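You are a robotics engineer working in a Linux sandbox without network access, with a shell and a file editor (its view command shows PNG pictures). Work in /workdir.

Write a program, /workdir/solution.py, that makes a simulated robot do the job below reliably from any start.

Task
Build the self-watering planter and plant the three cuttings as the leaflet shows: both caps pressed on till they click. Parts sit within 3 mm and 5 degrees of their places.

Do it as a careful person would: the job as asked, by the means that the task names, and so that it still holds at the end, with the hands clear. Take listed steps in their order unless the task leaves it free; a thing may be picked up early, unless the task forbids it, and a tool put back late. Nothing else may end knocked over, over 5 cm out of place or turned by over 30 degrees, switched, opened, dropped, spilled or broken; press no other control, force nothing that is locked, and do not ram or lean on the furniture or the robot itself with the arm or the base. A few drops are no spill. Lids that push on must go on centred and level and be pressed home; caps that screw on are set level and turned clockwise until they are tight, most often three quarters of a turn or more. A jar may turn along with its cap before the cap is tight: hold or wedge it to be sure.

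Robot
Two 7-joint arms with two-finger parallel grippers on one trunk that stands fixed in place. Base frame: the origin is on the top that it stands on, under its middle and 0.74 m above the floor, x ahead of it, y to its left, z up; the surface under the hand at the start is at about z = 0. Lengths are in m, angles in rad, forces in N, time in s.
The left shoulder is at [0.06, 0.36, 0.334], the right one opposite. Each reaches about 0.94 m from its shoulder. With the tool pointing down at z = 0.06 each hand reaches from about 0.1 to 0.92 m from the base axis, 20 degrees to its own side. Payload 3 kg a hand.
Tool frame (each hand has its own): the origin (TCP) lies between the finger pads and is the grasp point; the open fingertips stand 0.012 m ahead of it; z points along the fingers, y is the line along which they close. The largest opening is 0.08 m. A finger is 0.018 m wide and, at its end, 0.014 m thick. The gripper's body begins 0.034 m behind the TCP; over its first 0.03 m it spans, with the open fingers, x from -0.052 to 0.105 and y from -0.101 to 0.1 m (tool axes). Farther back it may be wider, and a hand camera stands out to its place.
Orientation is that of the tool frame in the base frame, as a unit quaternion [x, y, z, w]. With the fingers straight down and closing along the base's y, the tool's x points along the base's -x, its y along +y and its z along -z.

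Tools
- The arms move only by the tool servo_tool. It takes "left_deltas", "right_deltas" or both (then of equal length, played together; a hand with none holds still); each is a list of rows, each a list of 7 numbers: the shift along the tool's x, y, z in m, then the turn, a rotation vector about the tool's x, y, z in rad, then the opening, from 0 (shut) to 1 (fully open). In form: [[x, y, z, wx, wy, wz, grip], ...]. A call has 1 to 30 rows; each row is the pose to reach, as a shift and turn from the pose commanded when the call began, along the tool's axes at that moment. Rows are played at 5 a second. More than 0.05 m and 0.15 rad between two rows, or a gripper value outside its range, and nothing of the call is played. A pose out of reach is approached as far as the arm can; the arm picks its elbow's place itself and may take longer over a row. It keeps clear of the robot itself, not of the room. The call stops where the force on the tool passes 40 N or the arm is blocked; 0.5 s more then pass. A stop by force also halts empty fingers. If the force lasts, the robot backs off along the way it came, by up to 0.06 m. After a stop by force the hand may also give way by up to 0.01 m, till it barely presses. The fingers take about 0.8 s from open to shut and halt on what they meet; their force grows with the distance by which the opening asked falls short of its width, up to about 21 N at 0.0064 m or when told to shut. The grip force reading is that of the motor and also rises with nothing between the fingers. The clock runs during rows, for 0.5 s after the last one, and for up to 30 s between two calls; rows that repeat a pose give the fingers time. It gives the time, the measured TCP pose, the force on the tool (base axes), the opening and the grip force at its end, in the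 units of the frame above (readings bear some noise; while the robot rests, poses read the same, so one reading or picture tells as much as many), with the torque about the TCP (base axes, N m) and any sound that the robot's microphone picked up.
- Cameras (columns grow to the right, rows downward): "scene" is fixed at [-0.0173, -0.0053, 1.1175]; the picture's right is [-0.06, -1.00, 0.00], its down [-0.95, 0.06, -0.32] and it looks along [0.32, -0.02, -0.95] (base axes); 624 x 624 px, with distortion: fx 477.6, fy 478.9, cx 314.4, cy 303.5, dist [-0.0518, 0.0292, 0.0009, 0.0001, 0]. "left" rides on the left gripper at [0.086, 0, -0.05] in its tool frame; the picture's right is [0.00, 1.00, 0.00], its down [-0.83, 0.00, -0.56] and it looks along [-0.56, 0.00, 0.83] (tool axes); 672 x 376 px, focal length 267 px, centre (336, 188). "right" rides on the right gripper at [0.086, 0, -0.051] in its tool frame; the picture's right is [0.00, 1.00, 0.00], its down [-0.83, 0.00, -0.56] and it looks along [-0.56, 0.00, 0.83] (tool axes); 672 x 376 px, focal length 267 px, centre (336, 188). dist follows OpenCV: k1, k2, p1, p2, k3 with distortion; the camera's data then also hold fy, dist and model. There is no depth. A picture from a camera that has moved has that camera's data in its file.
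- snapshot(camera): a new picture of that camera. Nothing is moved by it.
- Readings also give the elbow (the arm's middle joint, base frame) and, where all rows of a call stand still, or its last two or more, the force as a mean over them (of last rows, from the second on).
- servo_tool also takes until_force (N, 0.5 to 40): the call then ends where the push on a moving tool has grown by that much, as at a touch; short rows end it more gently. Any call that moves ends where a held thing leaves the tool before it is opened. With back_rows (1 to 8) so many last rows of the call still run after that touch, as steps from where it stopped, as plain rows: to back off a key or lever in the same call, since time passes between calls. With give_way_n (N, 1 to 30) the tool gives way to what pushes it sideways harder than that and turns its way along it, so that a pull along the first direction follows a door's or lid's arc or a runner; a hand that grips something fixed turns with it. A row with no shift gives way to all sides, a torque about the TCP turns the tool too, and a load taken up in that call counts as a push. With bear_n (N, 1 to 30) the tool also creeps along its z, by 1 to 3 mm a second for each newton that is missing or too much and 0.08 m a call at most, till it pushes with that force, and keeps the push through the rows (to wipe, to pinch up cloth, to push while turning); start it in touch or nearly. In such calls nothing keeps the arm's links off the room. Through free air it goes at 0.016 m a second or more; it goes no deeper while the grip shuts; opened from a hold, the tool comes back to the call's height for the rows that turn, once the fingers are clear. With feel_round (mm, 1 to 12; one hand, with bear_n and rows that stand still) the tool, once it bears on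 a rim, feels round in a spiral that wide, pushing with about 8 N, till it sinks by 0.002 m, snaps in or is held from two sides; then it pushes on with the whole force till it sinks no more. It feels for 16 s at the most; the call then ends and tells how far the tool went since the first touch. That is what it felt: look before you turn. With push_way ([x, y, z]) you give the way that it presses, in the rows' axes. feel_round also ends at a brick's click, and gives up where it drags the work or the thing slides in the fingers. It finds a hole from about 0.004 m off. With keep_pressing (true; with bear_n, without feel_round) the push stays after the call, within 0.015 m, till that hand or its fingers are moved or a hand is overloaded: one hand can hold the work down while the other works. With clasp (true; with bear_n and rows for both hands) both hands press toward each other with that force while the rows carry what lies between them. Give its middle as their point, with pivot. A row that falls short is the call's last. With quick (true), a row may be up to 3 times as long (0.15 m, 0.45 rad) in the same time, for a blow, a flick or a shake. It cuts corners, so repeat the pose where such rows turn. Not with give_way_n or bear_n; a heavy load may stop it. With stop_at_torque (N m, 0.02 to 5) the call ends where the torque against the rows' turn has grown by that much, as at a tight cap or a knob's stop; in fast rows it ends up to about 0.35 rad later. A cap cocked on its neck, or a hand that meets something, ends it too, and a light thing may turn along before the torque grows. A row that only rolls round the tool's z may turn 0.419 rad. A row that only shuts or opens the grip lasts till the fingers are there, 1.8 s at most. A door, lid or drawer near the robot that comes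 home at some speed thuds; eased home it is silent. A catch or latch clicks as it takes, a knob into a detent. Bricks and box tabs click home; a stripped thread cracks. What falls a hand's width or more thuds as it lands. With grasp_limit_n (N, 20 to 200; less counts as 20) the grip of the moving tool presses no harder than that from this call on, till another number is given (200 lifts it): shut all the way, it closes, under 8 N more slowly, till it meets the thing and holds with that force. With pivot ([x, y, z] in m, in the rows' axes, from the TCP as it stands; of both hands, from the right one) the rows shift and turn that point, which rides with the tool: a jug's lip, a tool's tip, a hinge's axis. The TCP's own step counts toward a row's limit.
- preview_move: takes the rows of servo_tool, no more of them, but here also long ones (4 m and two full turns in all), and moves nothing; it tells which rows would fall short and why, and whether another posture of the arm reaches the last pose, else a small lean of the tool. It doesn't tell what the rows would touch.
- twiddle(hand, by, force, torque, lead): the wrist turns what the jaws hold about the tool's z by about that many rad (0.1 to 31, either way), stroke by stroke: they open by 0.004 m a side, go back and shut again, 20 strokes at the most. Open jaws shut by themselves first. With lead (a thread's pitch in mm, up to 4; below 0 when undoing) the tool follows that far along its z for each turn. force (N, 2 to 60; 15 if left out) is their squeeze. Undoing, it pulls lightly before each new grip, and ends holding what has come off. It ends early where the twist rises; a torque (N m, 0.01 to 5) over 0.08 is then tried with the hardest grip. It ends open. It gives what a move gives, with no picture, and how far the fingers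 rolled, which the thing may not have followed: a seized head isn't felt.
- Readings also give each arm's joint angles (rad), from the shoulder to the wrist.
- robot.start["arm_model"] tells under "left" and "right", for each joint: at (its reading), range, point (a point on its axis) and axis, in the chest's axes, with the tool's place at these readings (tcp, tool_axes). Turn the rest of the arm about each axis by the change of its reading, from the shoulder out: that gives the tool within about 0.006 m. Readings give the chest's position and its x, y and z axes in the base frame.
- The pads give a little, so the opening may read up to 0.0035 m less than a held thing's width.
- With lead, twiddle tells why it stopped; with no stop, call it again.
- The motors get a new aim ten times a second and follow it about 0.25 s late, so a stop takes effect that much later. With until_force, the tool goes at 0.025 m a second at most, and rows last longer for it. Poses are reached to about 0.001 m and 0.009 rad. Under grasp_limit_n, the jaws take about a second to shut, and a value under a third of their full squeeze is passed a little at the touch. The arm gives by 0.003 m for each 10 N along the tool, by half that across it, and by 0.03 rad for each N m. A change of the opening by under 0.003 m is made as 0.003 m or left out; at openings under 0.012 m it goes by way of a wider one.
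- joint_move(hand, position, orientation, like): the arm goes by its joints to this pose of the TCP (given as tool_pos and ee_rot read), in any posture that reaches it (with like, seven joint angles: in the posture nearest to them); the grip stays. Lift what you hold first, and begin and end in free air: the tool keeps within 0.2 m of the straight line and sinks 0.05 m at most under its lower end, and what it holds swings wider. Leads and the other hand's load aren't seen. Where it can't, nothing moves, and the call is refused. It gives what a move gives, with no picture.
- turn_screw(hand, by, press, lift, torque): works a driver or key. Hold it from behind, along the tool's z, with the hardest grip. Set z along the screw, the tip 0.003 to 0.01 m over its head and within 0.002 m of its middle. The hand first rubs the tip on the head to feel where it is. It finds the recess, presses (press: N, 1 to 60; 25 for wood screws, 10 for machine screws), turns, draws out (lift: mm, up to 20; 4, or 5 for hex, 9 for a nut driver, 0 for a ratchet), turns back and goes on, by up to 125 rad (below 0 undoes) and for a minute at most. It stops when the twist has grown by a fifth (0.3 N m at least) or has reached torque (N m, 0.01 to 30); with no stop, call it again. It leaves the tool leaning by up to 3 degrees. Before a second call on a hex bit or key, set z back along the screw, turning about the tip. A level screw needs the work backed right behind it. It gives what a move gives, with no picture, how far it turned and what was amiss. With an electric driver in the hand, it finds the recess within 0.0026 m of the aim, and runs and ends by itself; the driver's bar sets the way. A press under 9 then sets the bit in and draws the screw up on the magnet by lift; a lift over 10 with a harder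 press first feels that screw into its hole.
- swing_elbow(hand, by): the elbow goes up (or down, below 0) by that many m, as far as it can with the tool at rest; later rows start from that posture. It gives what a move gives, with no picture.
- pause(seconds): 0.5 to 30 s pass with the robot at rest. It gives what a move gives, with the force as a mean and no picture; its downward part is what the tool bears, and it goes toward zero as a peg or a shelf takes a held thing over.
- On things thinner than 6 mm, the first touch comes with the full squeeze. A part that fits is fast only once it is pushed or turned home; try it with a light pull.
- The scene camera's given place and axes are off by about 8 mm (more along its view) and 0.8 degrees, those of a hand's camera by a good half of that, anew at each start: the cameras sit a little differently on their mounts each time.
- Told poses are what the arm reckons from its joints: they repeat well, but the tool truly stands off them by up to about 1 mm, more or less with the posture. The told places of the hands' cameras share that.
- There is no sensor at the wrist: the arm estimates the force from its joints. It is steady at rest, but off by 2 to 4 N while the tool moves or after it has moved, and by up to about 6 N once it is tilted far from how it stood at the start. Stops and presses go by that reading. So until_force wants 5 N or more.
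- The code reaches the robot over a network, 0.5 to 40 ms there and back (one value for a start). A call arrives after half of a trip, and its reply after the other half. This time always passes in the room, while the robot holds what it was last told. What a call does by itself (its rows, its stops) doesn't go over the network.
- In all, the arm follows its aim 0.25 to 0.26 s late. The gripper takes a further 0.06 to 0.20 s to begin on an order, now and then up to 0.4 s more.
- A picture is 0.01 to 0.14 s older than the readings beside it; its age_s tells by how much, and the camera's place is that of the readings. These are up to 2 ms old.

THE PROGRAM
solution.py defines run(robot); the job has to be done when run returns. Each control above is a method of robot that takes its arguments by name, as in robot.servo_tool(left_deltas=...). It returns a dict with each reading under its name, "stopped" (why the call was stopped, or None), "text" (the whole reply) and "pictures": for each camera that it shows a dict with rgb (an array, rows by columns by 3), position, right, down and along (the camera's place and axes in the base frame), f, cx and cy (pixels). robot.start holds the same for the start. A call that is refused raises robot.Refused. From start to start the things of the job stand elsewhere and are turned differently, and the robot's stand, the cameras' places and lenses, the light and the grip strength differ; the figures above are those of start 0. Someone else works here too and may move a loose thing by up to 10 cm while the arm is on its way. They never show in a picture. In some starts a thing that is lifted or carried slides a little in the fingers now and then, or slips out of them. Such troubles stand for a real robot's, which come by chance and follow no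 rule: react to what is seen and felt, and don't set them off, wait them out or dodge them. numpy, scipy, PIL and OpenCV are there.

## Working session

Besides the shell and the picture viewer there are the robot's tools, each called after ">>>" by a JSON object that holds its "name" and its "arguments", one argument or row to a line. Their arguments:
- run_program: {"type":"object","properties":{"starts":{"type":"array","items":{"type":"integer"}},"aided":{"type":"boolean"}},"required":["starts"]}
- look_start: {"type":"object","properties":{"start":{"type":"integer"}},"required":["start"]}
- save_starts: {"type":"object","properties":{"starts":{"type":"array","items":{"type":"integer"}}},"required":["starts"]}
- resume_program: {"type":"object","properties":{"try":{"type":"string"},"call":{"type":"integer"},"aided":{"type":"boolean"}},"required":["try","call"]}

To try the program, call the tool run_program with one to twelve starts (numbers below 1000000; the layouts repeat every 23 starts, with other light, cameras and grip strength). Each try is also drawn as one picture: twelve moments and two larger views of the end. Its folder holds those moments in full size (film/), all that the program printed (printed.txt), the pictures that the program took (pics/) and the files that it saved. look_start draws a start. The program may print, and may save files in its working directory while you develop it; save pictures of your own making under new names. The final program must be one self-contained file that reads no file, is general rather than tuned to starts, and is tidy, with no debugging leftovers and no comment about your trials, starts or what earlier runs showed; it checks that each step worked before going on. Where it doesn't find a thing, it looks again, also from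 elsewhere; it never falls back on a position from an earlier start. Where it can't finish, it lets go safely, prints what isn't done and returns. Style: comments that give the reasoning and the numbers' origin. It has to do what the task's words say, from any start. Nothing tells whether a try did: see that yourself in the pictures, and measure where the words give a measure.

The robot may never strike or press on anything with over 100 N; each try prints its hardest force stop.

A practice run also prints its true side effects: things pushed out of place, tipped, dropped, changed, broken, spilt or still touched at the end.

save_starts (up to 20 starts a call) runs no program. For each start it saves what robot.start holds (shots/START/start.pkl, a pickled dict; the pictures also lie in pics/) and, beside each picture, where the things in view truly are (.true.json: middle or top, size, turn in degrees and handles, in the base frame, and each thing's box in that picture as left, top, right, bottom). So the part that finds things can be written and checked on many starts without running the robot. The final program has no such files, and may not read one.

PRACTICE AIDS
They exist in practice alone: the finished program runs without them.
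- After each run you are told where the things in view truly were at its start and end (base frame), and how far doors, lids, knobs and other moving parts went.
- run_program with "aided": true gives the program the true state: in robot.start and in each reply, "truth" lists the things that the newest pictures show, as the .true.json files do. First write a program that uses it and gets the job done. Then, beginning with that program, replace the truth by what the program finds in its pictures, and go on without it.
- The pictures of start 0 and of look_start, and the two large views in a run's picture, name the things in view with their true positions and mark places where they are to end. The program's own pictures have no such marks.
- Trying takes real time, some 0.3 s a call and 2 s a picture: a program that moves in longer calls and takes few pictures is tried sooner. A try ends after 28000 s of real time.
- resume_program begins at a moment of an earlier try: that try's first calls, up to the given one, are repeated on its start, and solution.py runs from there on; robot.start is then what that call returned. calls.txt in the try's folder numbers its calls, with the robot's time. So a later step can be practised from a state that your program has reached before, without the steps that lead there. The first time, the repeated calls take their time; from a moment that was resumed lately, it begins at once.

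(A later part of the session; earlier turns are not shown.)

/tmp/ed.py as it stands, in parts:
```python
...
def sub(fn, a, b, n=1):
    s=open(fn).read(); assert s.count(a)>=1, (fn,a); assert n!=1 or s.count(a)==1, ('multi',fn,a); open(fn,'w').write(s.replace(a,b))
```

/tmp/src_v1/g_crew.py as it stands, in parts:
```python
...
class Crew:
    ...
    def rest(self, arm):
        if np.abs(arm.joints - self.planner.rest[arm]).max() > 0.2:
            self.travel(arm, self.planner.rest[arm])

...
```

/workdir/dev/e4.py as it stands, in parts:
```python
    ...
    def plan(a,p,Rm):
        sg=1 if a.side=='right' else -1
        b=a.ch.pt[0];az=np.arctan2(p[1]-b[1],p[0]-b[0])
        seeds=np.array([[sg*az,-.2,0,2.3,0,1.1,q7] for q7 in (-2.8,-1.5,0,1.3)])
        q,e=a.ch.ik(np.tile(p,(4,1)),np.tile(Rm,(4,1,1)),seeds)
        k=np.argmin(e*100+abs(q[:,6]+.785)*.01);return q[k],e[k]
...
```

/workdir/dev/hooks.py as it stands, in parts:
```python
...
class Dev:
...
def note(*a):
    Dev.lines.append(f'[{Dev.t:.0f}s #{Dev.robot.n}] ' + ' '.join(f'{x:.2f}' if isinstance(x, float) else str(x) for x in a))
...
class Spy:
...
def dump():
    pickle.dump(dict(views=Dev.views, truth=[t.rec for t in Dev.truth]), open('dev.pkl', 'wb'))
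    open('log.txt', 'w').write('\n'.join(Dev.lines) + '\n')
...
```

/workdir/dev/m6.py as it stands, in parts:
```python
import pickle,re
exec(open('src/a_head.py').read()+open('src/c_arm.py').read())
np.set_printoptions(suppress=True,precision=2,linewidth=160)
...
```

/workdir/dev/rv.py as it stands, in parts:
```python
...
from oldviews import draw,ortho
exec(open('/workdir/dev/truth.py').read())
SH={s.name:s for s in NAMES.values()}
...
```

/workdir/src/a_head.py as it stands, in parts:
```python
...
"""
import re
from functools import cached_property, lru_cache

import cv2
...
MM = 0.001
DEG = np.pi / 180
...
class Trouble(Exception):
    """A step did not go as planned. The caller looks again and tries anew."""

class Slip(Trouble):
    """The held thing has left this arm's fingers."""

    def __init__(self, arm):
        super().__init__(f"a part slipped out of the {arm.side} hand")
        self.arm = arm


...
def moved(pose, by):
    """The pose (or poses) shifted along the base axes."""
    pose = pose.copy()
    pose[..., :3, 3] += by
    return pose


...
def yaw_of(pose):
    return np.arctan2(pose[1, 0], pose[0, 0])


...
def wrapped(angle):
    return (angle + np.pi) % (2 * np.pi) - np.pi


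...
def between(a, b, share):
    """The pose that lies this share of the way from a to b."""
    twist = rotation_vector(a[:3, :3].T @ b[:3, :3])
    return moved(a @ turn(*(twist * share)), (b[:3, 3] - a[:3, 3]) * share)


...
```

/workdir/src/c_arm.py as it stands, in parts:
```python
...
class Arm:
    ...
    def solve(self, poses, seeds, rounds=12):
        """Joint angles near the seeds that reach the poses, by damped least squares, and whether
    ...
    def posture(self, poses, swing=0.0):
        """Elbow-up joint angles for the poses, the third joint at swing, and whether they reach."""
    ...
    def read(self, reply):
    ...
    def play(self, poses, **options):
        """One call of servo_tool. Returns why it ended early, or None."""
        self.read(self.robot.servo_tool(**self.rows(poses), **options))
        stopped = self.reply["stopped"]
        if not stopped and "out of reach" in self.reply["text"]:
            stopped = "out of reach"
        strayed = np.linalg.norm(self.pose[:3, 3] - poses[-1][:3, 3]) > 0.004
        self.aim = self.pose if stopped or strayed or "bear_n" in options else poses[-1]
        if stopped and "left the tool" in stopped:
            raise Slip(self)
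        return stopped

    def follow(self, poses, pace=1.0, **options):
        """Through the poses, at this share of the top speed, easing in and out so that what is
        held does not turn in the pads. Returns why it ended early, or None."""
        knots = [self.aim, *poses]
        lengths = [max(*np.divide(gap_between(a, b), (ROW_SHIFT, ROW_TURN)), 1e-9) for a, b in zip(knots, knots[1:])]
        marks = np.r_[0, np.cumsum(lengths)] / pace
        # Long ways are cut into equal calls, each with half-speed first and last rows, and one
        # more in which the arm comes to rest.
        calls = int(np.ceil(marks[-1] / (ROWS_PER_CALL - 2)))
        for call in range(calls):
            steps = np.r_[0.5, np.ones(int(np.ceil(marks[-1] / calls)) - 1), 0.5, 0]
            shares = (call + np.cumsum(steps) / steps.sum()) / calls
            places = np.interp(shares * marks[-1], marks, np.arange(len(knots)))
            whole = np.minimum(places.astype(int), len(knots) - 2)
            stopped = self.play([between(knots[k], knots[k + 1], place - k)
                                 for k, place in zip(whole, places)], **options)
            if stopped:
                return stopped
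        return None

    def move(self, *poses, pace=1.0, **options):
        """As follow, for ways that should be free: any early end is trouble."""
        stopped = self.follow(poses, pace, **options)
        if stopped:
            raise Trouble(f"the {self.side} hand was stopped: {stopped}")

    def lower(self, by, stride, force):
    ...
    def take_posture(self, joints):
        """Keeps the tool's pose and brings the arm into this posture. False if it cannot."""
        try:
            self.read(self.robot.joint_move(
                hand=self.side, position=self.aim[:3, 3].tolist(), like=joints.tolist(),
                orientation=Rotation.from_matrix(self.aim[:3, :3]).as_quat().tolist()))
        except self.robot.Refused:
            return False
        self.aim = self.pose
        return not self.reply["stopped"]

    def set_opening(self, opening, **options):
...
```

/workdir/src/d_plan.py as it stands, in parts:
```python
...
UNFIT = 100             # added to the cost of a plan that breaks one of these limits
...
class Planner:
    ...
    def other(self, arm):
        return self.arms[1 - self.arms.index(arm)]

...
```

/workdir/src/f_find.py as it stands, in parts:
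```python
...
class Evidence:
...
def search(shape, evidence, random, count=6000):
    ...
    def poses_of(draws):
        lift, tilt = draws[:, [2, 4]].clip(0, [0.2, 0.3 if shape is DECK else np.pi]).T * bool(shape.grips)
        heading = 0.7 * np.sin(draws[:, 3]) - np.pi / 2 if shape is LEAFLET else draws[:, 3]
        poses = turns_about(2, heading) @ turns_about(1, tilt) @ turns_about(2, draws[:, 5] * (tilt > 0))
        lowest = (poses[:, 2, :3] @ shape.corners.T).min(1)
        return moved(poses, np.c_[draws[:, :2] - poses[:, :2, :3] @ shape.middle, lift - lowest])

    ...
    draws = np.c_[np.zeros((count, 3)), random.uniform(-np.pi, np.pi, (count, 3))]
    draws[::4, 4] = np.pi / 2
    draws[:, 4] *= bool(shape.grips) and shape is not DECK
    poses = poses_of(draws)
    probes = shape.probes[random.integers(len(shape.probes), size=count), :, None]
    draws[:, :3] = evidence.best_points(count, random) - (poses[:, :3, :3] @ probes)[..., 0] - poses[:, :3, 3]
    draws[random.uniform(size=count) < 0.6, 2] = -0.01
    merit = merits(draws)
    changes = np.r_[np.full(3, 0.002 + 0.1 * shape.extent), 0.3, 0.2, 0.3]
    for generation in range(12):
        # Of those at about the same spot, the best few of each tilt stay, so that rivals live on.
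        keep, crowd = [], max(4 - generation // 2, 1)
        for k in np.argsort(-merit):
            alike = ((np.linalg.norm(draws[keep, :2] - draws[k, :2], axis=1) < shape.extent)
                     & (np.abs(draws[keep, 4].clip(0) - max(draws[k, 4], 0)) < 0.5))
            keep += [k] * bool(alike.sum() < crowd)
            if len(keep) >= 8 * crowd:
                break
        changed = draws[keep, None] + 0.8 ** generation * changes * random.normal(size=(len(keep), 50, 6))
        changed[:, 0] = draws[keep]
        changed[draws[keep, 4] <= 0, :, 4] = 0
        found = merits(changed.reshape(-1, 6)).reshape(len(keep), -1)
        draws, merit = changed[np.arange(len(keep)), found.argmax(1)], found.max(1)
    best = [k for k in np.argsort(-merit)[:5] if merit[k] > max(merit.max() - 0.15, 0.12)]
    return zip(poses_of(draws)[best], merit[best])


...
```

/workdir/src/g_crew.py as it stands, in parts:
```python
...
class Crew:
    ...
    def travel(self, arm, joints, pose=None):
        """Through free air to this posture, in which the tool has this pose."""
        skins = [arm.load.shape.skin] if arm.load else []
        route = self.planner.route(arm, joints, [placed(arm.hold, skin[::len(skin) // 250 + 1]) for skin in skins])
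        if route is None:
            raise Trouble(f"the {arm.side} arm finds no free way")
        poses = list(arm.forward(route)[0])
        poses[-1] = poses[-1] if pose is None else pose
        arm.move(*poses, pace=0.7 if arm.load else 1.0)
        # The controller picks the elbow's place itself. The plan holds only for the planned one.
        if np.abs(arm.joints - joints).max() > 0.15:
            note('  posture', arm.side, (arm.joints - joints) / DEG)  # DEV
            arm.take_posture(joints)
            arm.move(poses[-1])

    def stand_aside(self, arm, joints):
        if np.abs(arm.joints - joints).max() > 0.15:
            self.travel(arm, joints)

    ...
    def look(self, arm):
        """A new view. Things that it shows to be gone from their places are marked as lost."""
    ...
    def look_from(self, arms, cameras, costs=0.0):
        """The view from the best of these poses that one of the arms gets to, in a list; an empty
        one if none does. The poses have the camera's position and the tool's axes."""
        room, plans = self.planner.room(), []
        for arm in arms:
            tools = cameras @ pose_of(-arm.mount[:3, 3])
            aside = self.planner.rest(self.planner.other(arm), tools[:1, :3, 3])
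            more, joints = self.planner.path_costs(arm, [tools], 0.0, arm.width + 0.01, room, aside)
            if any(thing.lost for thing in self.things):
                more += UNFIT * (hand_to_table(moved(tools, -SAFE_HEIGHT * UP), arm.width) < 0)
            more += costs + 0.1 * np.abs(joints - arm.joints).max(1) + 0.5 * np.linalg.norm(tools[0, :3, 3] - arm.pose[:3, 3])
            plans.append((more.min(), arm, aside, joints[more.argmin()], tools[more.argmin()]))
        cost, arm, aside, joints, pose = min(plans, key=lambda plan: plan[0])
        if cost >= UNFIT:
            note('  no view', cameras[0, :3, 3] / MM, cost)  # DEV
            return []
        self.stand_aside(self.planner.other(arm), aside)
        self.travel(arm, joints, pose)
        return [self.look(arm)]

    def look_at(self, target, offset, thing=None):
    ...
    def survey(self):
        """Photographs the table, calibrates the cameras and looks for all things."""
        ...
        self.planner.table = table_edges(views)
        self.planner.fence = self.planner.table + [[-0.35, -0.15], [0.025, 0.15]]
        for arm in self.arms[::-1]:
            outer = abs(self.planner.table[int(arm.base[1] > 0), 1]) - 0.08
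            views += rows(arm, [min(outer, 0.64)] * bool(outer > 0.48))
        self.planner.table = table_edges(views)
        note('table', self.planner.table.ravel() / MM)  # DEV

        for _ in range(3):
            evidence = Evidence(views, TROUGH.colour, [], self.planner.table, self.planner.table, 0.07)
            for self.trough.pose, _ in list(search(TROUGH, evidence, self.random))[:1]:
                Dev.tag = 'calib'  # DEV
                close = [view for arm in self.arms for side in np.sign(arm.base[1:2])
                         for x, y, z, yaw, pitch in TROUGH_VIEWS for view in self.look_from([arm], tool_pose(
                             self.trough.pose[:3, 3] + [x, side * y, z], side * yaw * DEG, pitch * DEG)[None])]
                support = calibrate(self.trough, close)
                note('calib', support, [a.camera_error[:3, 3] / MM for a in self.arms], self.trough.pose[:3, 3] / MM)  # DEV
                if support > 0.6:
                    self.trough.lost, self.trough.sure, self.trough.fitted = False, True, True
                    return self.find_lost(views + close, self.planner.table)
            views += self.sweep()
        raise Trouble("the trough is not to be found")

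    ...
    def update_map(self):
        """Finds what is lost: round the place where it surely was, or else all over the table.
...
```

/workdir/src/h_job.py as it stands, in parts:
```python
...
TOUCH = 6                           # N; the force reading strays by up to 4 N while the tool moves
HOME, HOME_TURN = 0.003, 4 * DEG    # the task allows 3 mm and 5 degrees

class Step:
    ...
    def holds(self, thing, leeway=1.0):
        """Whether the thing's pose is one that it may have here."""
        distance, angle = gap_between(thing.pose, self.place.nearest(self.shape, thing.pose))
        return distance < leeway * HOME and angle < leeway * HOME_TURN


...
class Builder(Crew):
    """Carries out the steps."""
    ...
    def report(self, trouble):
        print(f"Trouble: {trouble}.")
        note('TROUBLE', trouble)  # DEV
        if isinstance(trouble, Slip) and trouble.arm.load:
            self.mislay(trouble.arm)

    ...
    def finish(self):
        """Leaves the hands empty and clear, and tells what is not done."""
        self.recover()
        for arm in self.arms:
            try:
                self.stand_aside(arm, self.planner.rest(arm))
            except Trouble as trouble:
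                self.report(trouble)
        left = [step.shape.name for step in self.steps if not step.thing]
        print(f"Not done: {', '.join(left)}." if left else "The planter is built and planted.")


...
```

```bash
cd /workdir/src; cat > /tmp/e1.py <<'EOF'
import sys; sys.path.insert(0,'/workdir/dev')
from ed import sub
sub('f_find.py','''        changed[:, 0] = draws[keep]
''','''        if shape.large:     # a long thing fits nearly as well when it is slid along itself
            changed[:, 30:] = draws[keep, None]
            changed[:, 30:, :2] += poses_of(draws[keep])[:, None, :2, 0] * random.uniform(-0.12, 0.12, (len(keep), 20, 1))
        changed[:, 0] = draws[keep]
''')
sub('f_find.py','''    changes = np.r_[np.full(3, 0.002 + 0.1 * shape.extent), 0.3, 0.2, 0.3]
''','''    changes = np.r_[np.full(3, 0.002 + 0.1 * shape.extent), 0.15 if shape.large else 0.3, 0.2, 0.3]
''')
sub('g_crew.py','''        for _ in range(3):
            evidence''','''        # Turned end for end, three of the trough's four rings would still fit: 0.76 of its edges.
        for least in (0.85, 0.8, 0.6):
            evidence''')
sub('g_crew.py','if support > 0.6:','if support > least:')
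sub('a_head.py','''class Slip(Trouble):''','''class NoWay(Trouble):
    """An arm finds no free way to where it should go. It has not moved."""


class Slip(Trouble):''')
sub('g_crew.py','''raise Trouble(f"the {arm.side} arm finds no free way")''','''Dev.noway(self, arm, joints)  # DEV
            raise NoWay(f"the {arm.side} arm finds no free way")''')
sub('g_crew.py','''        if np.abs(arm.joints - joints).max() > 0.15:
            note('  posture', arm.side, (arm.joints - joints) / DEG)  # DEV
            arm.take_posture(joints)
            arm.move(poses[-1])
''','''        if np.abs(arm.joints - joints).max() > 0.15:
            note('  posture', arm.side, (arm.joints - joints) / DEG)  # DEV
            arm.take_posture(joints)
''')
sub('c_arm.py','''        """Keeps the tool's pose and brings the arm into this posture. False if it cannot."""
        try:
            self.read(self.robot.joint_move(
                hand=self.side, position=self.aim[:3, 3].tolist(), like=joints.tolist(),
                orientation=Rotation.from_matrix(self.aim[:3, :3]).as_quat().tolist()))
        except self.robot.Refused:
            return False
        self.aim = self.pose
        return not self.reply["stopped"]
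''','''        """Brings the arm into this posture, as far as it can, with the tool's pose kept. In swings
        of 0.45 rad the tool strays by no more than about 5 mm on the way."""
        pose, swings = self.aim, int(np.abs(joints - self.joints).max() / 0.45) + 1
        for like in self.solve(np.tile(pose, (swings, 1, 1)), np.linspace(self.joints, joints, swings + 1)[1:])[0]:
            try:
                self.read(self.robot.joint_move(
                    hand=self.side, position=pose[:3, 3].tolist(), like=like.tolist(),
                    orientation=Rotation.from_matrix(pose[:3, :3]).as_quat().tolist()))
            except self.robot.Refused:
                break
            self.aim = self.pose
            self.heed(self.reply["stopped"])
        self.move(pose)
''')
sub('c_arm.py','''        if stopped and "left the tool" in stopped:
            raise Slip(self)
        return stopped
''','''        if stopped and "left the tool" in stopped:
            raise Slip(self)
        return stopped

    def heed(self, stopped):
        """On a way that should be free, any early end is trouble."""
        if stopped:
            raise Slip(self) if "left the tool" in stopped else Trouble(f"the {self.side} hand was stopped: {stopped}")
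''')
sub('c_arm.py','''    def follow(self, poses, pace=1.0, **options):
        """Through the poses, at this share of the top speed, easing in and out so that what is
        held does not turn in the pads. Returns why it ended early, or None."""''','''    def move(self, *poses, pace=1.0):
        """Through the poses, at this share of the top speed, easing in and out so that what is
        held does not turn in the pads."""''')
sub('c_arm.py','''            stopped = self.play([between(knots[k], knots[k + 1], place - k)
                                 for k, place in zip(whole, places)], **options)
            if stopped:
                return stopped
        return None

    def move(self, *poses, pace=1.0, **options):
        """As follow, for ways that should be free: any early end is trouble."""
        stopped = self.follow(poses, pace, **options)
        if stopped:
            raise Trouble(f"the {self.side} hand was stopped: {stopped}")
''','''            self.heed(self.play([between(knots[k], knots[k + 1], place - k) for k, place in zip(whole, places)]))
''')
sub('g_crew.py','''            more += costs + 0.1 * np.abs(joints - arm.joints).max(1) + 0.5 * np.linalg.norm(tools[0, :3, 3] - arm.pose[:3, 3])
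            plans.append((more.min(), arm, aside, joints[more.argmin()], tools[more.argmin()]))
        cost, arm, aside, joints, pose = min(plans, key=lambda plan: plan[0])
        if cost >= UNFIT:
            note('  no view', cameras[0, :3, 3] / MM, cost)  # DEV
            return []
        self.stand_aside(self.planner.other(arm), aside)
        self.travel(arm, joints, pose)
        return [self.look(arm)]
''','''            # Short ways are better, and so is a way for which the other arm need not move.
            more += (costs + 0.15 * np.abs(joints - arm.joints).max(1)
                     + min(np.abs(self.planner.other(arm).joints - aside).max(), 1.5))
            plans += [(more[k], arm, aside, joints[k], tools[k]) for k in np.argsort(more)[:2] if more[k] < UNFIT]
        for _, arm, aside, joints, pose in sorted(plans, key=lambda plan: plan[0]):
            with suppress(NoWay):
                self.stand_aside(self.planner.other(arm), aside)
                self.travel(arm, joints, pose)
                return [self.look(arm)]
        note('  no view', cameras[0, :3, 3] / MM)  # DEV
        return []
''')
sub('a_head.py','''import re
''','''import re
from contextlib import suppress
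''')
sub('h_job.py','''            try:
                self.stand_aside(arm, self.planner.rest(arm))
            except Trouble as trouble:
                self.report(trouble)
''','''            with suppress(Trouble):
                self.stand_aside(arm, self.planner.rest(arm))
''')
sub('h_job.py','HOME, HOME_TURN = 0.003, 4 * DEG    # the task','HOME, HOME_TURN = 0.003, 3.5 * DEG  # the task')
sub('h_job.py','angle < leeway * HOME_TURN','angle < HOME_TURN')
EOF
python3 /tmp/e1.py; cd ..; cat >> dev/hooks.py <<'EOF'
def _noway(c, arm, joints):
    note('NOWAY', arm.side, arm.joints, joints); Dev.noways.append(dict(side=arm.side, goal=joints, joints=[a.joints for a in c.arms], width=arm.width, fence=c.planner.fence, hold=arm.hold, things=[(t.shape.name, t.pose.copy(), t.held) for t in c.things]))
Dev.noway = _noway; Dev.noways = []
EOF
sed -i "s/pickle.dump(dict(views=Dev.views,/pickle.dump(dict(views=Dev.views, noways=Dev.noways,/" dev/hooks.py
cat > dev/r_map.py <<'EOF'
def run(robot):
    t0 = time.process_time()
    try:
        b = Builder(Spy(robot)); Dev.things = lambda: b.things
        b.survey(); b.update_map()
    except Exception: note(traceback.format_exc()); print(Dev.lines[-1][-900:])
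    for t in b.things:
        c = [o for o in Dev.truth if o.shape is t.shape]
        if c:
            u = min(c, key=lambda o: np.linalg.norm(o.middle - t.middle)); ax = np.arccos(np.clip(t.pose[:3, 2] @ u.pose[:3, 2], -1, 1)) / DEG
            note('FINAL', t.shape.name, (u.middle / MM).round(), (t.middle - u.middle) / MM, 'ax', ax, 'yaw', wrapped(yaw_of(t.pose) - yaw_of(u.pose)) / DEG * bool(t.shape.turns))
    note('cpu', time.process_time() - t0); dump()
EOF
./build dev/r_map.py
```

```text
2223 solution.py
```

>>> {"name": "run_program", "arguments": {
  "starts": [1,2,4,7,9,11,12,13,14,15,20,22],
  "aided": true
}}

```text
start 1: the program ran to its end; ended at 260 s after 151 calls; force stops 0; side effects: none; picture: runs/016_start1/film.png
truly, at the start (base frame, m): planter deck middle [0.372, 0.606, 0.018], turned 75.0 degrees; inner pot middle [0.412, 0.361, 0.02], turned 152.0 degrees; pothos cutting middle [0.282, -0.336, 0.06], turned 37.0 degrees; wick middle [0.412, -0.324, 0.018], turned 98.0 degrees; inner pot middle [0.451, 0.249, 0.02], turned 153.0 degrees; pothos cutting middle [0.073, 0.104, 0.06], turned 121.0 degrees; wick middle [0.154, -0.206, 0.018], turned -5.0 degrees; inner pot middle [0.402, 0.158, 0.02], turned -93.0 degrees; pothos cutting middle [0.123, -0.037, 0.06], turned -175.0 degrees; gauge tube middle [0.522, -0.038, 0.048], turned -124.0 degrees; gauge float middle [0.235, -0.19, 0.058], turned -90.0 degrees; cane arch middle [0.415, -0.083, 0.092], turned -90.0 degrees; cane arch middle [0.415, -0.208, 0.092], turned -90.0 degrees; gauge cap middle [0.113, 0.641, 0.015], turned 63.0 degrees; leaflet middle [0.66, 0.148, 0.133], turned -90.0 degrees; planter trough middle [0.295, 0.2, 0.03], turned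 -90.0 degrees
truly, at the end (base frame, m): planter deck middle [0.372, 0.606, 0.018], turned 75.0 degrees; inner pot middle [0.412, 0.361, 0.02], turned 152.0 degrees; pothos cutting middle [0.282, -0.336, 0.06], turned 37.0 degrees; wick middle [0.412, -0.324, 0.018], turned 98.0 degrees; inner pot middle [0.451, 0.249, 0.02], turned 153.0 degrees; pothos cutting middle [0.073, 0.104, 0.06], turned 122.0 degrees; wick middle [0.154, -0.206, 0.018], turned -5.0 degrees; inner pot middle [0.402, 0.158, 0.02], turned -93.0 degrees; pothos cutting middle [0.123, -0.037, 0.06], turned -175.0 degrees; gauge tube middle [0.522, -0.038, 0.048], turned -124.0 degrees; gauge float middle [0.235, -0.19, 0.058], turned -90.0 degrees; cane arch middle [0.415, -0.083, 0.092], turned -90.0 degrees; cane arch middle [0.415, -0.208, 0.092], turned -90.0 degrees; gauge cap middle [0.113, 0.641, 0.015], turned 63.0 degrees

start 2: the program did not end by itself; ended at 96 s after 72 calls; force stops 0; side effects: none; picture: runs/016_start2/film.png
truly, at the start (base frame, m): planter deck middle [0.4, 0.496, 0.018], turned 0.0 degrees; wick middle [0.132, -0.057, 0.018], turned -101.0 degrees; inner pot middle [0.414, 0.262, 0.02], turned 30.0 degrees; pothos cutting middle [0.128, 0.163, 0.06], turned -4.0 degrees; wick middle [0.539, -0.087, 0.018], turned 0.0 degrees; inner pot middle [0.422, 0.38, 0.02], turned -178.0 degrees; pothos cutting middle [0.321, -0.146, 0.065], turned -5.0 degrees; wick middle [0.07, -0.228, 0.018], turned 77.0 degrees; inner pot middle [0.489, 0.081, 0.02], turned -166.0 degrees; pothos cutting middle [0.534, -0.259, 0.06], turned 145.0 degrees; gauge tube middle [0.098, 0.042, 0.048], turned 172.0 degrees; gauge float middle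 [0.235, -0.19, 0.058], turned -90.0 degrees; cane arch middle [0.415, -0.082, 0.092], turned -90.0 degrees; cane arch middle [0.415, -0.207, 0.092], turned -90.0 degrees; filler cap middle [0.339, 0.637, 0.01], turned -70.0 degrees; gauge cap middle [0.19, 0.631, 0.015], turned 144.0 degrees
truly, at the end (base frame, m): planter deck middle [0.4, 0.496, 0.018], turned 0.0 degrees; wick middle [0.132, -0.057, 0.018], turned -101.0 degrees; inner pot middle [0.414, 0.262, 0.02], turned 30.0 degrees; pothos cutting middle [0.128, 0.163, 0.06], turned -4.0 degrees; inner pot middle [0.422, 0.38, 0.02], turned -178.0 degrees; pothos cutting middle [0.321, -0.146, 0.065], turned -5.0 degrees; wick middle [0.07, -0.228, 0.018], turned 77.0 degrees; inner pot middle [0.489, 0.081, 0.02], turned -166.0 degrees; gauge tube middle [0.098, 0.042, 0.048], turned 172.0 degrees; gauge float middle [0.235, -0.19, 0.058], turned -90.0 degrees; cane arch middle [0.415, -0.082, 0.092], turned -90.0 degrees; filler cap middle [0.339, 0.637, 0.01], turned -70.0 degrees; gauge cap middle [0.19, 0.631, 0.015], turned 144.0 degrees; planter trough middle [0.295, 0.2, 0.03], turned -90.0 degrees; leaflet middle [0.652, 0.174, 0.133], turned -88.0 degrees; parts board middle [0.33, -0.145, 0.015], turned -90.0 degrees

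start 4: the program ran to its end; ended at 238 s after 125 calls; force stops 0; side effects: none; picture: runs/016_start4/film.png
truly, at the start (base frame, m): planter deck middle [0.33, 0.459, 0.018], turned -178.0 degrees; wick middle [0.518, -0.034, 0.018], turned 6.0 degrees; inner pot middle [0.427, 0.172, 0.02], turned -59.0 degrees; pothos cutting middle [0.529, -0.255, 0.06], turned -166.0 degrees; wick middle [0.506, -0.09, 0.018], turned -116.0 degrees; inner pot middle [0.412, 0.322, 0.02], turned -114.0 degrees; pothos cutting middle [0.117, 0.09, 0.06], turned 156.0 degrees; wick middle [0.112, -0.235, 0.018], turned 138.0 degrees; inner pot middle [0.441, -0.002, 0.02], turned 10.0 degrees; pothos cutting middle [0.48, -0.334, 0.06], turned 173.0 degrees; gauge tube middle [0.119, -0.109, 0.048], turned -178.0 degrees; gauge float middle [0.235, -0.29, 0.058], turned -90.0 degrees; cane arch middle [0.415, -0.183, 0.092], turned -90.0 degrees; cane arch middle [0.415, -0.308, 0.092], turned -90.0 degrees; filler cap middle [0.096, 0.238, 0.01], turned 150.0 degrees; gauge cap middle [0.358, 0.584, 0.015], turned 128.0 degrees
truly, at the end (base frame, m): planter deck middle [0.33, 0.459, 0.018], turned -178.0 degrees; wick middle [0.518, -0.034, 0.018], turned 6.0 degrees; inner pot middle [0.427, 0.172, 0.02], turned -59.0 degrees; pothos cutting middle [0.529, -0.255, 0.06], turned -166.0 degrees; wick middle [0.506, -0.09, 0.018], turned -116.0 degrees; inner pot middle [0.412, 0.322, 0.02], turned -114.0 degrees; pothos cutting middle [0.117, 0.09, 0.06], turned 156.0 degrees; wick middle [0.112, -0.235, 0.018], turned 138.0 degrees; inner pot middle [0.441, -0.002, 0.02], turned 10.0 degrees; pothos cutting middle [0.48, -0.334, 0.06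], turned 173.0 degrees; gauge tube middle [0.119, -0.109, 0.048], turned -178.0 degrees; gauge float middle [0.235, -0.29, 0.058], turned -90.0 degrees; cane arch middle [0.415, -0.183, 0.092], turned -90.0 degrees; cane arch middle [0.415, -0.308, 0.092], turned -90.0 degrees; filler cap middle [0.096, 0.238, 0.01], turned 150.0 degrees; gauge cap middle [0.358, 0.584, 0.015], turned 128.0 degrees

start 7: the program ran to its end; ended at 304 s after 134 calls; force stops 0; side effects: none; picture: runs/016_start7/film.png
truly, at the start (base frame, m): planter deck middle [0.379, 0.4, 0.018], turned 4.0 degrees; inner pot middle [0.488, 0.137, 0.02], turned 20.0 degrees; pothos cutting middle [0.318, -0.153, 0.065], turned -22.0 degrees; wick middle [0.145, -0.268, 0.018], turned 121.0 degrees; inner pot middle [0.488, 0.011, 0.02], turned -14.0 degrees; pothos cutting middle [0.096, -0.147, 0.06], turned -2.0 degrees; inner pot middle [0.408, -0.015, 0.02], turned 176.0 degrees; pothos cutting middle [0.248, -0.376, 0.06], turned 114.0 degrees; gauge tube middle [0.504, -0.219, 0.048], turned 123.0 degrees; gauge float middle [0.227, -0.279, 0.058], turned -92.0 degrees; cane arch middle [0.411, -0.178, 0.092], turned -92.0 degrees; cane arch middle [0.407, -0.303, 0.092], turned -92.0 degrees; filler cap middle [0.147, 0.1, 0.01], turned -101.0 degrees; gauge cap middle [0.421, 0.562, 0.015], turned -108.0 degrees; leaflet middle [0.654, 0.057, 0.133], turned -90.0 degrees; parts board middle [0.324, -0.237, 0.015], turned -92.0 degrees
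truly, at the end (base frame, m): planter deck middle [0.379, 0.4, 0.018], turned 4.0 degrees; inner pot middle [0.488, 0.137, 0.02], turned 20.0 degrees; pothos cutting middle [0.318, -0.153, 0.065], turned -22.0 degrees; wick middle [0.145, -0.268, 0.018], turned 121.0 degrees; inner pot middle [0.488, 0.011, 0.02], turned -14.0 degrees; pothos cutting middle [0.096, -0.147, 0.06], turned -2.0 degrees; wick middle [0.103, -0.094, 0.018], turned 95.0 degrees; inner pot middle [0.408, -0.015, 0.02], turned 176.0 degrees; pothos cutting middle [0.248, -0.376, 0.06], turned 114.0 degrees; gauge tube middle [0.504, -0.219, 0.048], turned 123.0 degrees; gauge float middle [0.227, -0.279, 0.058], turned -92.0 degrees; cane arch middle [0.411, -0.178, 0.092], turned -92.0 degrees; cane arch middle [0.407, -0.303, 0.092], turned -92.0 degrees; gauge cap middle [0.421, 0.562, 0.015], turned -108.0 degrees; parts board middle [0.324, -0.237, 0.015], turned -92.0 degrees; planter trough middle [0.295, 0.1, 0.03], turned -90.0 degrees
ut(1, pitches + np.pi), target - sights), costs)
           ~~~~~~~~~~~~~~^^^^^^^^^^^^^^^^^^^^^^^^^^^^^^^^^^^^^^^^^^^^^^^^^^^^^^^^^^^^^^^^^^^^^^^^^^^^^^^^^^^^^^^^^^^^^^^^^^
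  File "solution.py", line 1657, in look_from
    self.travel(arm, joints, pose)
    ~~~~~~~~~~~^^^^^^^^^^^^^^^^^^^
  File "solution.py", line 1607, in travel
    arm.move(*poses, pace=0.7 if arm.load else 1.0)
    ~~~~~~~~^^^^^^^^^^^^^^^^^^^^^^^^^^^^^^^^^^^^^^^
  File "solution.py", line 556, in move
    self.heed(self.play([between(knots[k], knots[k + 1], place - k) for k, place in zip(whole, places)]))
    ~~~~~~~~~^^^^^^^^^^^^^^^^^^^^^^^^^^^^^^^^^^^^^^^^^^^^^^^^^^^^^^^^^^^^^^^^^^^^^^^^^^^^^^^^^^^^^^^^^^^^
  File "solution.py", line 540, in heed
    raise Slip(self) if "left the tool" in stopped else Trouble(f"the {self.side} hand was stopped: {stopped}")
<run_path>.Trouble: the left hand was stopped: out of reach

start 9: the program ran to its end; ended at 306 s after 179 calls; force stops 0; side effects: none; picture: runs/016_start9/film.png
truly, at the start (base frame, m): planter deck middle [0.267, 0.208, 0.018], turned 5.0 degrees; wick middle [0.074, -0.091, 0.018], turned -134.0 degrees; inner pot middle [0.429, 0.045, 0.02], turned 109.0 degrees; pothos cutting middle [0.449, -0.445, 0.06], turned 91.0 degrees; wick middle [0.455, -0.544, 0.018], turned 55.0 degrees; inner pot middle [0.434, -0.054, 0.02], turned -18.0 degrees; wick middle [0.101, -0.242, 0.018], turned 147.0 degrees; inner pot middle [0.38, -0.207, 0.02], turned 85.0 degrees; pothos cutting middle [0.323, -0.624, 0.06], turned -57.0 degrees; gauge float middle [0.185, -0.49, 0.058], turned -90.0 degrees; cane arch middle [0.365, -0.382, 0.092], turned -90.0 degrees; cane arch middle [0.365, -0.507, 0.092], turned -90.0 degrees; filler cap middle [0.201, 0.336, 0.01], turned 166.0 degrees; gauge cap middle [0.282, 0.336, 0.015], turned 128.0 degrees; leaflet middle [0.599, -0.188,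 0.133], turned -89.0 degrees; parts board middle [0.28, -0.445, 0.015], turned -90.0 degrees
truly, at the end (base frame, m): planter deck middle [0.267, 0.208, 0.018], turned 5.0 degrees; wick middle [0.074, -0.091, 0.018], turned -134.0 degrees; inner pot middle [0.429, 0.045, 0.02], turned 109.0 degrees; pothos cutting middle [0.449, -0.445, 0.06], turned 91.0 degrees; wick middle [0.455, -0.544, 0.018], turned 55.0 degrees; inner pot middle [0.434, -0.054, 0.02], turned -18.0 degrees; pothos cutting middle [0.004, -0.564, 0.06], turned 76.0 degrees; wick middle [0.101, -0.242, 0.018], turned 147.0 degrees; inner pot middle [0.38, -0.207, 0.02], turned 85.0 degrees; pothos cutting middle [0.323, -0.624, 0.06], turned -57.0 degrees; gauge tube middle [0.096, -0.496, 0.048], turned -154.0 degrees; gauge float middle [0.185, -0.49, 0.058], turned -90.0 degrees; cane arch middle [0.365, -0.382, 0.092], turned -90.0 degrees; cane arch middle [0.365, -0.507, 0.092], turned -90.0 degrees; filler cap middle [0.201, 0.336, 0.01], turned 166.0 degrees; gauge cap middle [0.282, 0.336, 0.015], turned 128.0 degrees

start 11: the program ran to its end; ended at 313 s after 145 calls; force stops 0; side effects: none; picture: runs/016_start11/film.png
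truly, at the start (base frame, m): planter deck middle [0.42, 0.405, 0.018], turned 2.0 degrees; wick middle [0.335, -0.448, 0.018], turned -128.0 degrees; inner pot middle [0.175, 0.042, 0.02], turned -42.0 degrees; pothos cutting middle [0.057, -0.211, 0.06], turned -64.0 degrees; wick middle [0.431, -0.025, 0.018], turned 76.0 degrees; inner pot middle [0.425, 0.052, 0.02], turned 12.0 degrees; pothos cutting middle [0.584, -0.313, 0.06], turned 101.0 degrees; wick middle [0.4, -0.425, 0.018], turned 79.0 degrees; inner pot middle [0.499, -0.085, 0.02], turned 171.0 degrees; pothos cutting middle [0.322, -0.33, 0.065], turned 10.0 degrees; gauge tube middle [0.505, -0.23, 0.048], turned -138.0 degrees; gauge float middle [0.235, -0.29, 0.058], turned -90.0 degrees; cane arch middle [0.415, -0.183, 0.092], turned -90.0 degrees; cane arch middle [0.415, -0.308, 0.092], turned -90.0 degrees; filler cap middle [0.411, 0.257, 0.01], turned 14.0 degrees; gauge cap middle [0.324, 0.558, 0.015], turned 155.0 degrees
truly, at the end (base frame, m): planter deck middle [0.42, 0.405, 0.018], turned 2.0 degrees; wick middle [0.335, -0.448, 0.018], turned -128.0 degrees; inner pot middle [0.175, 0.042, 0.02], turned -42.0 degrees; pothos cutting middle [0.057, -0.211, 0.06], turned -64.0 degrees; wick middle [0.431, -0.025, 0.018], turned 76.0 degrees; inner pot middle [0.425, 0.052, 0.02], turned 12.0 degrees; pothos cutting middle [0.584, -0.313, 0.06], turned 101.0 degrees; wick middle [0.4, -0.425, 0.018], turned 79.0 degrees; inner pot middle [0.499, -0.085, 0.02], turned 171.0 degrees; pothos cutting middle [0.322, -0.33, 0.065], turned 10.0 degrees; gauge tube middle [0.505, -0.23, 0.048], turned -138.0 degrees; gauge float middle [0.235, -0.29, 0.058], turned -90.0 degrees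; cane arch middle [0.415, -0.183, 0.092], turned -90.0 degrees; cane arch middle [0.415, -0.308, 0.092], turned -90.0 degrees; filler cap middle [0.411, 0.257, 0.01], turned 14.0 degrees; gauge cap middle [0.324, 0.558, 0.015], turned 155.0 degrees

start 12: the program ran to its end; ended at 288 s after 167 calls; force stops 0; side effects: none; picture: runs/016_start12/film.png
truly, at the start (base frame, m): planter deck middle [0.543, 0.412, 0.018], turned 72.0 degrees; wick middle [0.494, -0.19, 0.018], turned 94.0 degrees; inner pot middle [0.413, 0.135, 0.02], turned 47.0 degrees; pothos cutting middle [0.513, -0.381, 0.06], turned -124.0 degrees; wick middle [0.511, -0.145, 0.018], turned 81.0 degrees; inner pot middle [0.449, 0.044, 0.02], turned -97.0 degrees; pothos cutting middle [0.442, -0.117, 0.06], turned -61.0 degrees; wick middle [0.256, -0.195, 0.017], turned 103.0 degrees; inner pot middle [0.133, -0.033, 0.02], turned -47.0 degrees; pothos cutting middle [0.31, -0.491, 0.06], turned 133.0 degrees; gauge tube middle [0.153, -0.248, 0.048], turned -10.0 degrees; gauge float middle [0.235, -0.39, 0.058], turned -90.0 degrees; cane arch middle [0.415, -0.283, 0.092], turned -90.0 degrees; cane arch middle [0.415, -0.408, 0.092], turned -90.0 degrees; filler cap middle [0.201, 0.42, 0.01], turned 136.0 degrees; gauge cap middle [0.188, 0.124, 0.015], turned 59.0 degrees
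truly, at the end (base frame, m): planter deck middle [0.543, 0.412, 0.018], turned 72.0 degrees; inner pot middle [0.413, 0.135, 0.02], turned 47.0 degrees; inner pot middle [0.449, 0.044, 0.02], turned -97.0 degrees; pothos cutting middle [0.442, -0.117, 0.06], turned -61.0 degrees; wick middle [0.256, -0.195, 0.017], turned 103.0 degrees; inner pot middle [0.133, -0.033, 0.02], turned -47.0 degrees; gauge tube middle [0.153, -0.248, 0.048], turned -10.0 degrees; gauge float middle [0.235, -0.39, 0.058], turned -90.0 degrees; cane arch middle [0.415, -0.283, 0.092], turned -90.0 degrees; filler cap middle [0.201, 0.42, 0.01], turned 136.0 degrees; gauge cap middle [0.188, 0.124, 0.015], turned 59.0 degrees; planter trough middle [0.295, 0.0, 0.03], turned -90.0 degrees; leaflet middle [0.638, -0.015, 0.133], turned -88.0 degrees

start 13: the program ran to its end; ended at 267 s after 142 calls; force stops 0; side effects: none; picture: runs/016_start13/film.png
truly, at the start (base frame, m): planter deck middle [0.316, 0.409, 0.018], turned 7.0 degrees; wick middle [0.137, 0.114, 0.018], turned -69.0 degrees; inner pot middle [0.417, 0.272, 0.02], turned 60.0 degrees; pothos cutting middle [0.321, -0.161, 0.065], turned -20.0 degrees; wick middle [0.189, -0.076, 0.018], turned 165.0 degrees; inner pot middle [0.459, 0.142, 0.02], turned -114.0 degrees; pothos cutting middle [0.087, -0.149, 0.06], turned 136.0 degrees; wick middle [0.118, -0.246, 0.018], turned -86.0 degrees; inner pot middle [0.471, 0.007, 0.02], turned 131.0 degrees; pothos cutting middle [0.52, -0.189, 0.06], turned 87.0 degrees; gauge tube middle [0.304, -0.416, 0.048], turned 53.0 degrees; gauge float middle [0.235, -0.29, 0.058], turned -90.0 degrees; cane arch middle [0.415, -0.182,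 0.092], turned -90.0 degrees; cane arch middle [0.415, -0.307, 0.092], turned -90.0 degrees; filler cap middle [0.335, 0.572, 0.01], turned -152.0 degrees; gauge cap middle [0.075, 0.171, 0.015], turned -71.0 degrees
truly, at the end (base frame, m): planter deck middle [0.316, 0.409, 0.018], turned 7.0 degrees; wick middle [0.137, 0.114, 0.018], turned -69.0 degrees; inner pot middle [0.417, 0.272, 0.02], turned 60.0 degrees; pothos cutting middle [0.321, -0.161, 0.065], turned -20.0 degrees; wick middle [0.189, -0.076, 0.018], turned 165.0 degrees; inner pot middle [0.459, 0.142, 0.02], turned -114.0 degrees; pothos cutting middle [0.087, -0.149, 0.06], turned 136.0 degrees; wick middle [0.118, -0.246, 0.018], turned -86.0 degrees; inner pot middle [0.471, 0.007, 0.02], turned 131.0 degrees; pothos cutting middle [0.52, -0.189, 0.06], turned 87.0 degrees; gauge tube middle [0.304, -0.416, 0.048], turned 53.0 degrees; gauge float middle [0.235, -0.29, 0.058], turned -90.0 degrees; cane arch middle [0.415, -0.182, 0.092], turned -90.0 degrees; cane arch middle [0.415, -0.307, 0.092], turned -90.0 degrees; filler cap middle [0.335, 0.572, 0.01], turned -152.0 degrees; gauge cap middle [0.075, 0.171, 0.015], turned -71.0 degrees
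t(1, pitches + np.pi), target - sights), costs)
           ~~~~~~~~~~~~~~^^^^^^^^^^^^^^^^^^^^^^^^^^^^^^^^^^^^^^^^^^^^^^^^^^^^^^^^^^^^^^^^^^^^^^^^^^^^^^^^^^^^^^^^^^^^^^^^^^
  File "solution.py", line 1657, in look_from
    self.travel(arm, joints, pose)
    ~~~~~~~~~~~^^^^^^^^^^^^^^^^^^^
  File "solution.py", line 1607, in travel
    arm.move(*poses, pace=0.7 if arm.load else 1.0)
    ~~~~~~~~^^^^^^^^^^^^^^^^^^^^^^^^^^^^^^^^^^^^^^^
  File "solution.py", line 556, in move
    self.heed(self.play([between(knots[k], knots[k + 1], place - k) for k, place in zip(whole, places)]))
    ~~~~~~~~~^^^^^^^^^^^^^^^^^^^^^^^^^^^^^^^^^^^^^^^^^^^^^^^^^^^^^^^^^^^^^^^^^^^^^^^^^^^^^^^^^^^^^^^^^^^^
  File "solution.py", line 540, in heed
    raise Slip(self) if "left the tool" in stopped else Trouble(f"the {self.side} hand was stopped: {stopped}")
<run_path>.Trouble: the right hand was stopped: out of reach

start 14: the program did not end by itself; ended at 92 s after 70 calls; force stops 0; side effects: none; picture: runs/016_start14/film.png
truly, at the start (base frame, m): planter deck middle [0.323, 0.431, 0.018], turned -10.0 degrees; inner pot middle [0.455, 0.263, 0.02], turned 178.0 degrees; wick middle [0.603, -0.277, 0.018], turned 158.0 degrees; inner pot middle [0.416, 0.124, 0.02], turned -166.0 degrees; pothos cutting middle [0.524, -0.218, 0.06], turned -110.0 degrees; inner pot middle [0.466, 0.031, 0.02], turned -51.0 degrees; pothos cutting middle [0.416, -0.064, 0.06], turned -179.0 degrees; gauge tube middle [0.425, -0.385, 0.048], turned 71.0 degrees; gauge float middle [0.241, -0.277, 0.058], turned -90.0 degrees; cane arch middle [0.421, -0.169, 0.092], turned -90.0 degrees; cane arch middle [0.421, -0.294, 0.092], turned -90.0 degrees; filler cap middle [0.284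, 0.63, 0.01], turned -115.0 degrees; gauge cap middle [0.193, 0.591, 0.015], turned -20.0 degrees; leaflet middle [0.647, 0.073, 0.133], turned -90.0 degrees; parts board middle [0.336, -0.232, 0.015], turned -90.0 degrees; planter trough middle [0.295, 0.1, 0.03], turned -90.0 degrees
truly, at the end (base frame, m): planter deck middle [0.323, 0.431, 0.018], turned -10.0 degrees; wick middle [0.022, -0.166, 0.018], turned -90.0 degrees; inner pot middle [0.455, 0.263, 0.02], turned 178.0 degrees; pothos cutting middle [0.075, -0.152, 0.06], turned -73.0 degrees; inner pot middle [0.416, 0.124, 0.02], turned -166.0 degrees; pothos cutting middle [0.524, -0.218, 0.06], turned -110.0 degrees; wick middle [0.106, -0.03, 0.018], turned 138.0 degrees; inner pot middle [0.466, 0.031, 0.02], turned -51.0 degrees; pothos cutting middle [0.416, -0.064, 0.06], turned -179.0 degrees; gauge tube middle [0.425, -0.385, 0.048], turned 71.0 degrees; gauge float middle [0.241, -0.277, 0.058], turned -90.0 degrees; cane arch middle [0.421, -0.169, 0.092], turned -90.0 degrees; cane arch middle [0.421, -0.294, 0.092], turned -90.0 degrees; filler cap middle [0.284, 0.63, 0.01], turned -115.0 degrees; gauge cap middle [0.193, 0.591, 0.015], turned -20.0 degrees; planter trough middle [0.295, 0.1, 0.03], turned -90.0 degrees

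start 15: the program ran to its end; ended at 420 s after 228 calls; force stops 0; side effects: none; picture: runs/016_start15/film.png
truly, at the start (base frame, m): planter deck middle [0.483, 0.095, 0.018], turned -172.0 degrees; inner pot middle [0.453, -0.043, 0.02], turned 106.0 degrees; pothos cutting middle [0.23, -0.74, 0.06], turned -142.0 degrees; wick middle [0.441, -0.369, 0.018], turned 106.0 degrees; inner pot middle [0.242, 0.039, 0.02], turned 30.0 degrees; pothos cutting middle [0.122, -0.644, 0.06], turned 59.0 degrees; wick middle [0.172, -0.424, 0.018], turned 84.0 degrees; inner pot middle [0.472, -0.299, 0.02], turned 166.0 degrees; pothos cutting middle [0.501, -0.728, 0.06], turned 10.0 degrees; gauge tube middle [0.129, -0.508, 0.048], turned 40.0 degrees; gauge float middle [0.256, -0.586, 0.058], turned -86.0 degrees; cane arch middle [0.429, -0.467, 0.092], turned -86.0 degrees; cane arch middle [0.437, -0.591, 0.092], turned -86.0 degrees; filler cap middle [0.244, 0.326, 0.01], turned 179.0 degrees; gauge cap middle [0.134, 0.124, 0.015], turned 111.0 degrees; parts board middle [0.348, -0.535, 0.015], turned -86.0 degrees
truly, at the end (base frame, m): planter deck middle [0.483, 0.095, 0.018], turned -172.0 degrees; wick middle [0.198, -0.238, 0.018], turned 33.0 degrees; inner pot middle [0.453, -0.043, 0.02], turned 106.0 degrees; pothos cutting middle [0.23, -0.74, 0.06], turned -142.0 degrees; wick middle [0.441, -0.369, 0.018], turned 106.0 degrees; inner pot middle [0.242, 0.039, 0.02], turned 30.0 degrees; pothos cutting middle [0.122, -0.644, 0.06], turned 59.0 degrees; wick middle [0.172, -0.424, 0.018], turned 84.0 degrees; inner pot middle [0.472, -0.299, 0.02], turned 166.0 degrees; pothos cutting middle [0.501,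 -0.728, 0.06], turned 10.0 degrees; gauge tube middle [0.129, -0.508, 0.048], turned 40.0 degrees; gauge float middle [0.256, -0.586, 0.058], turned -86.0 degrees; cane arch middle [0.429, -0.467, 0.092], turned -86.0 degrees; cane arch middle [0.437, -0.591, 0.092], turned -86.0 degrees; gauge cap middle [0.079, 0.211, 0.015], turned -111.0 degrees; planter trough middle [0.295, -0.2, 0.03], turned -90.0 degrees
t(1, pitches + np.pi), target - sights), costs)
           ~~~~~~~~~~~~~~^^^^^^^^^^^^^^^^^^^^^^^^^^^^^^^^^^^^^^^^^^^^^^^^^^^^^^^^^^^^^^^^^^^^^^^^^^^^^^^^^^^^^^^^^^^^^^^^^^
  File "solution.py", line 1657, in look_from
    self.travel(arm, joints, pose)
    ~~~~~~~~~~~^^^^^^^^^^^^^^^^^^^
  File "solution.py", line 1607, in travel
    arm.move(*poses, pace=0.7 if arm.load else 1.0)
    ~~~~~~~~^^^^^^^^^^^^^^^^^^^^^^^^^^^^^^^^^^^^^^^
  File "solution.py", line 556, in move
    self.heed(self.play([between(knots[k], knots[k + 1], place - k) for k, place in zip(whole, places)]))
    ~~~~~~~~~^^^^^^^^^^^^^^^^^^^^^^^^^^^^^^^^^^^^^^^^^^^^^^^^^^^^^^^^^^^^^^^^^^^^^^^^^^^^^^^^^^^^^^^^^^^^
  File "solution.py", line 540, in heed
    raise Slip(self) if "left the tool" in stopped else Trouble(f"the {self.side} hand was stopped: {stopped}")
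<run_path>.Trouble: the right hand was stopped: out of reach

start 20: the program ran to its end; ended at 250 s after 143 calls; force stops 0; side effects: none; picture: runs/016_start20/film.png
truly, at the start (base frame, m): planter deck middle [0.343, 0.468, 0.018], turned 2.0 degrees; wick middle [0.127, 0.135, 0.018], turned 107.0 degrees; inner pot middle [0.416, 0.275, 0.02], turned 0.0 degrees; pothos cutting middle [0.499, 0.094, 0.06], turned 101.0 degrees; wick middle [0.161, -0.021, 0.018], turned -29.0 degrees; inner pot middle [0.132, 0.206, 0.02], turned 81.0 degrees; pothos cutting middle [0.526, -0.135, 0.06], turned 114.0 degrees; wick middle [0.145, 0.055, 0.018], turned 56.0 degrees; inner pot middle [0.413, 0.118, 0.02], turned 57.0 degrees; pothos cutting middle [0.3, -0.341, 0.06], turned 29.0 degrees; gauge tube middle [0.056, -0.159, 0.048], turned 121.0 degrees; gauge float middle [0.235, -0.19, 0.058], turned -90.0 degrees; cane arch middle [0.415, -0.083, 0.092], turned -90.0 degrees; cane arch middle [0.415, -0.208, 0.092], turned -90.0 degrees; filler cap middle [0.328, 0.582, 0.01], turned 28.0 degrees; gauge cap middle [0.21, 0.59, 0.015], turned -133.0 degrees
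truly, at the end (base frame, m): planter deck middle [0.343, 0.468, 0.018], turned 2.0 degrees; wick middle [0.127, 0.135, 0.018], turned 107.0 degrees; inner pot middle [0.416, 0.275, 0.02], turned 0.0 degrees; pothos cutting middle [0.499, 0.094, 0.06], turned 101.0 degrees; wick middle [0.161, -0.021, 0.018], turned -29.0 degrees; inner pot middle [0.132, 0.206, 0.02], turned 81.0 degrees; pothos cutting middle [0.526, -0.135, 0.06], turned 114.0 degrees; wick middle [0.145, 0.055, 0.018], turned 56.0 degrees; inner pot middle [0.413, 0.118, 0.02], turned 57.0 degrees; pothos cutting middle [0.3, -0.341, 0.06], turned 29.0 degrees; gauge tube middle [0.056, -0.159, 0.048], turned 121.0 degrees; gauge float middle [0.235, -0.19, 0.058], turned -90.0 degrees; cane arch middle [0.415, -0.083, 0.092], turned -90.0 degrees; cane arch middle [0.415, -0.208, 0.092], turned -90.0 degrees; filler cap middle [0.328, 0.582, 0.01], turned 28.0 degrees; gauge cap middle [0.21, 0.59, 0.015], turned -133.0 degrees

start 22: the program ran to its end; ended at 303 s after 154 calls; force stops 0; side effects: none; picture: runs/016_start22/film.png
truly, at the start (base frame, m): planter deck middle [0.368, 0.509, 0.018], turned -1.0 degrees; wick middle [0.412, 0.086, 0.018], turned -64.0 degrees; inner pot middle [0.46, 0.357, 0.02], turned 175.0 degrees; pothos cutting middle [0.594, -0.087, 0.06], turned -25.0 degrees; wick middle [0.331, -0.011, 0.006], turned 10.0 degrees; inner pot middle [0.447, 0.269, 0.02], turned -39.0 degrees; pothos cutting middle [0.198, -0.271, 0.06], turned -78.0 degrees; wick middle [0.33, -0.07, 0.023], turned 140.0 degrees; inner pot middle [0.464, 0.172, 0.02], turned 59.0 degrees; pothos cutting middle [0.147, -0.007, 0.06], turned 125.0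 degrees; gauge tube middle [0.069, -0.111, 0.048], turned -108.0 degrees; gauge float middle [0.237, -0.21, 0.058], turned -90.0 degrees; cane arch middle [0.417, -0.103, 0.092], turned -90.0 degrees; cane arch middle [0.417, -0.228, 0.092], turned -90.0 degrees; filler cap middle [0.377, 0.681, 0.01], turned 25.0 degrees; gauge cap middle [0.318, 0.724, 0.015], turned 105.0 degrees
truly, at the end (base frame, m): planter deck middle [0.368, 0.509, 0.018], turned -1.0 degrees; wick middle [0.412, 0.086, 0.018], turned -64.0 degrees; inner pot middle [0.46, 0.357, 0.02], turned 175.0 degrees; pothos cutting middle [0.594, -0.087, 0.06], turned -25.0 degrees; wick middle [0.331, -0.011, 0.006], turned 10.0 degrees; inner pot middle [0.447, 0.269, 0.02], turned -39.0 degrees; pothos cutting middle [0.198, -0.271, 0.06], turned -78.0 degrees; wick middle [0.33, -0.07, 0.023], turned 140.0 degrees; inner pot middle [0.464, 0.172, 0.02], turned 59.0 degrees; pothos cutting middle [0.147, -0.007, 0.06], turned 125.0 degrees; gauge tube middle [0.069, -0.111, 0.048], turned -108.0 degrees; gauge float middle [0.237, -0.21, 0.058], turned -90.0 degrees; cane arch middle [0.417, -0.103, 0.092], turned -90.0 degrees; cane arch middle [0.417, -0.228, 0.092], turned -90.0 degrees; filler cap middle [0.377, 0.681, 0.01], turned 25.0 degrees; gauge cap middle [0.318, 0.724, 0.015], turned 105.0 degrees
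```

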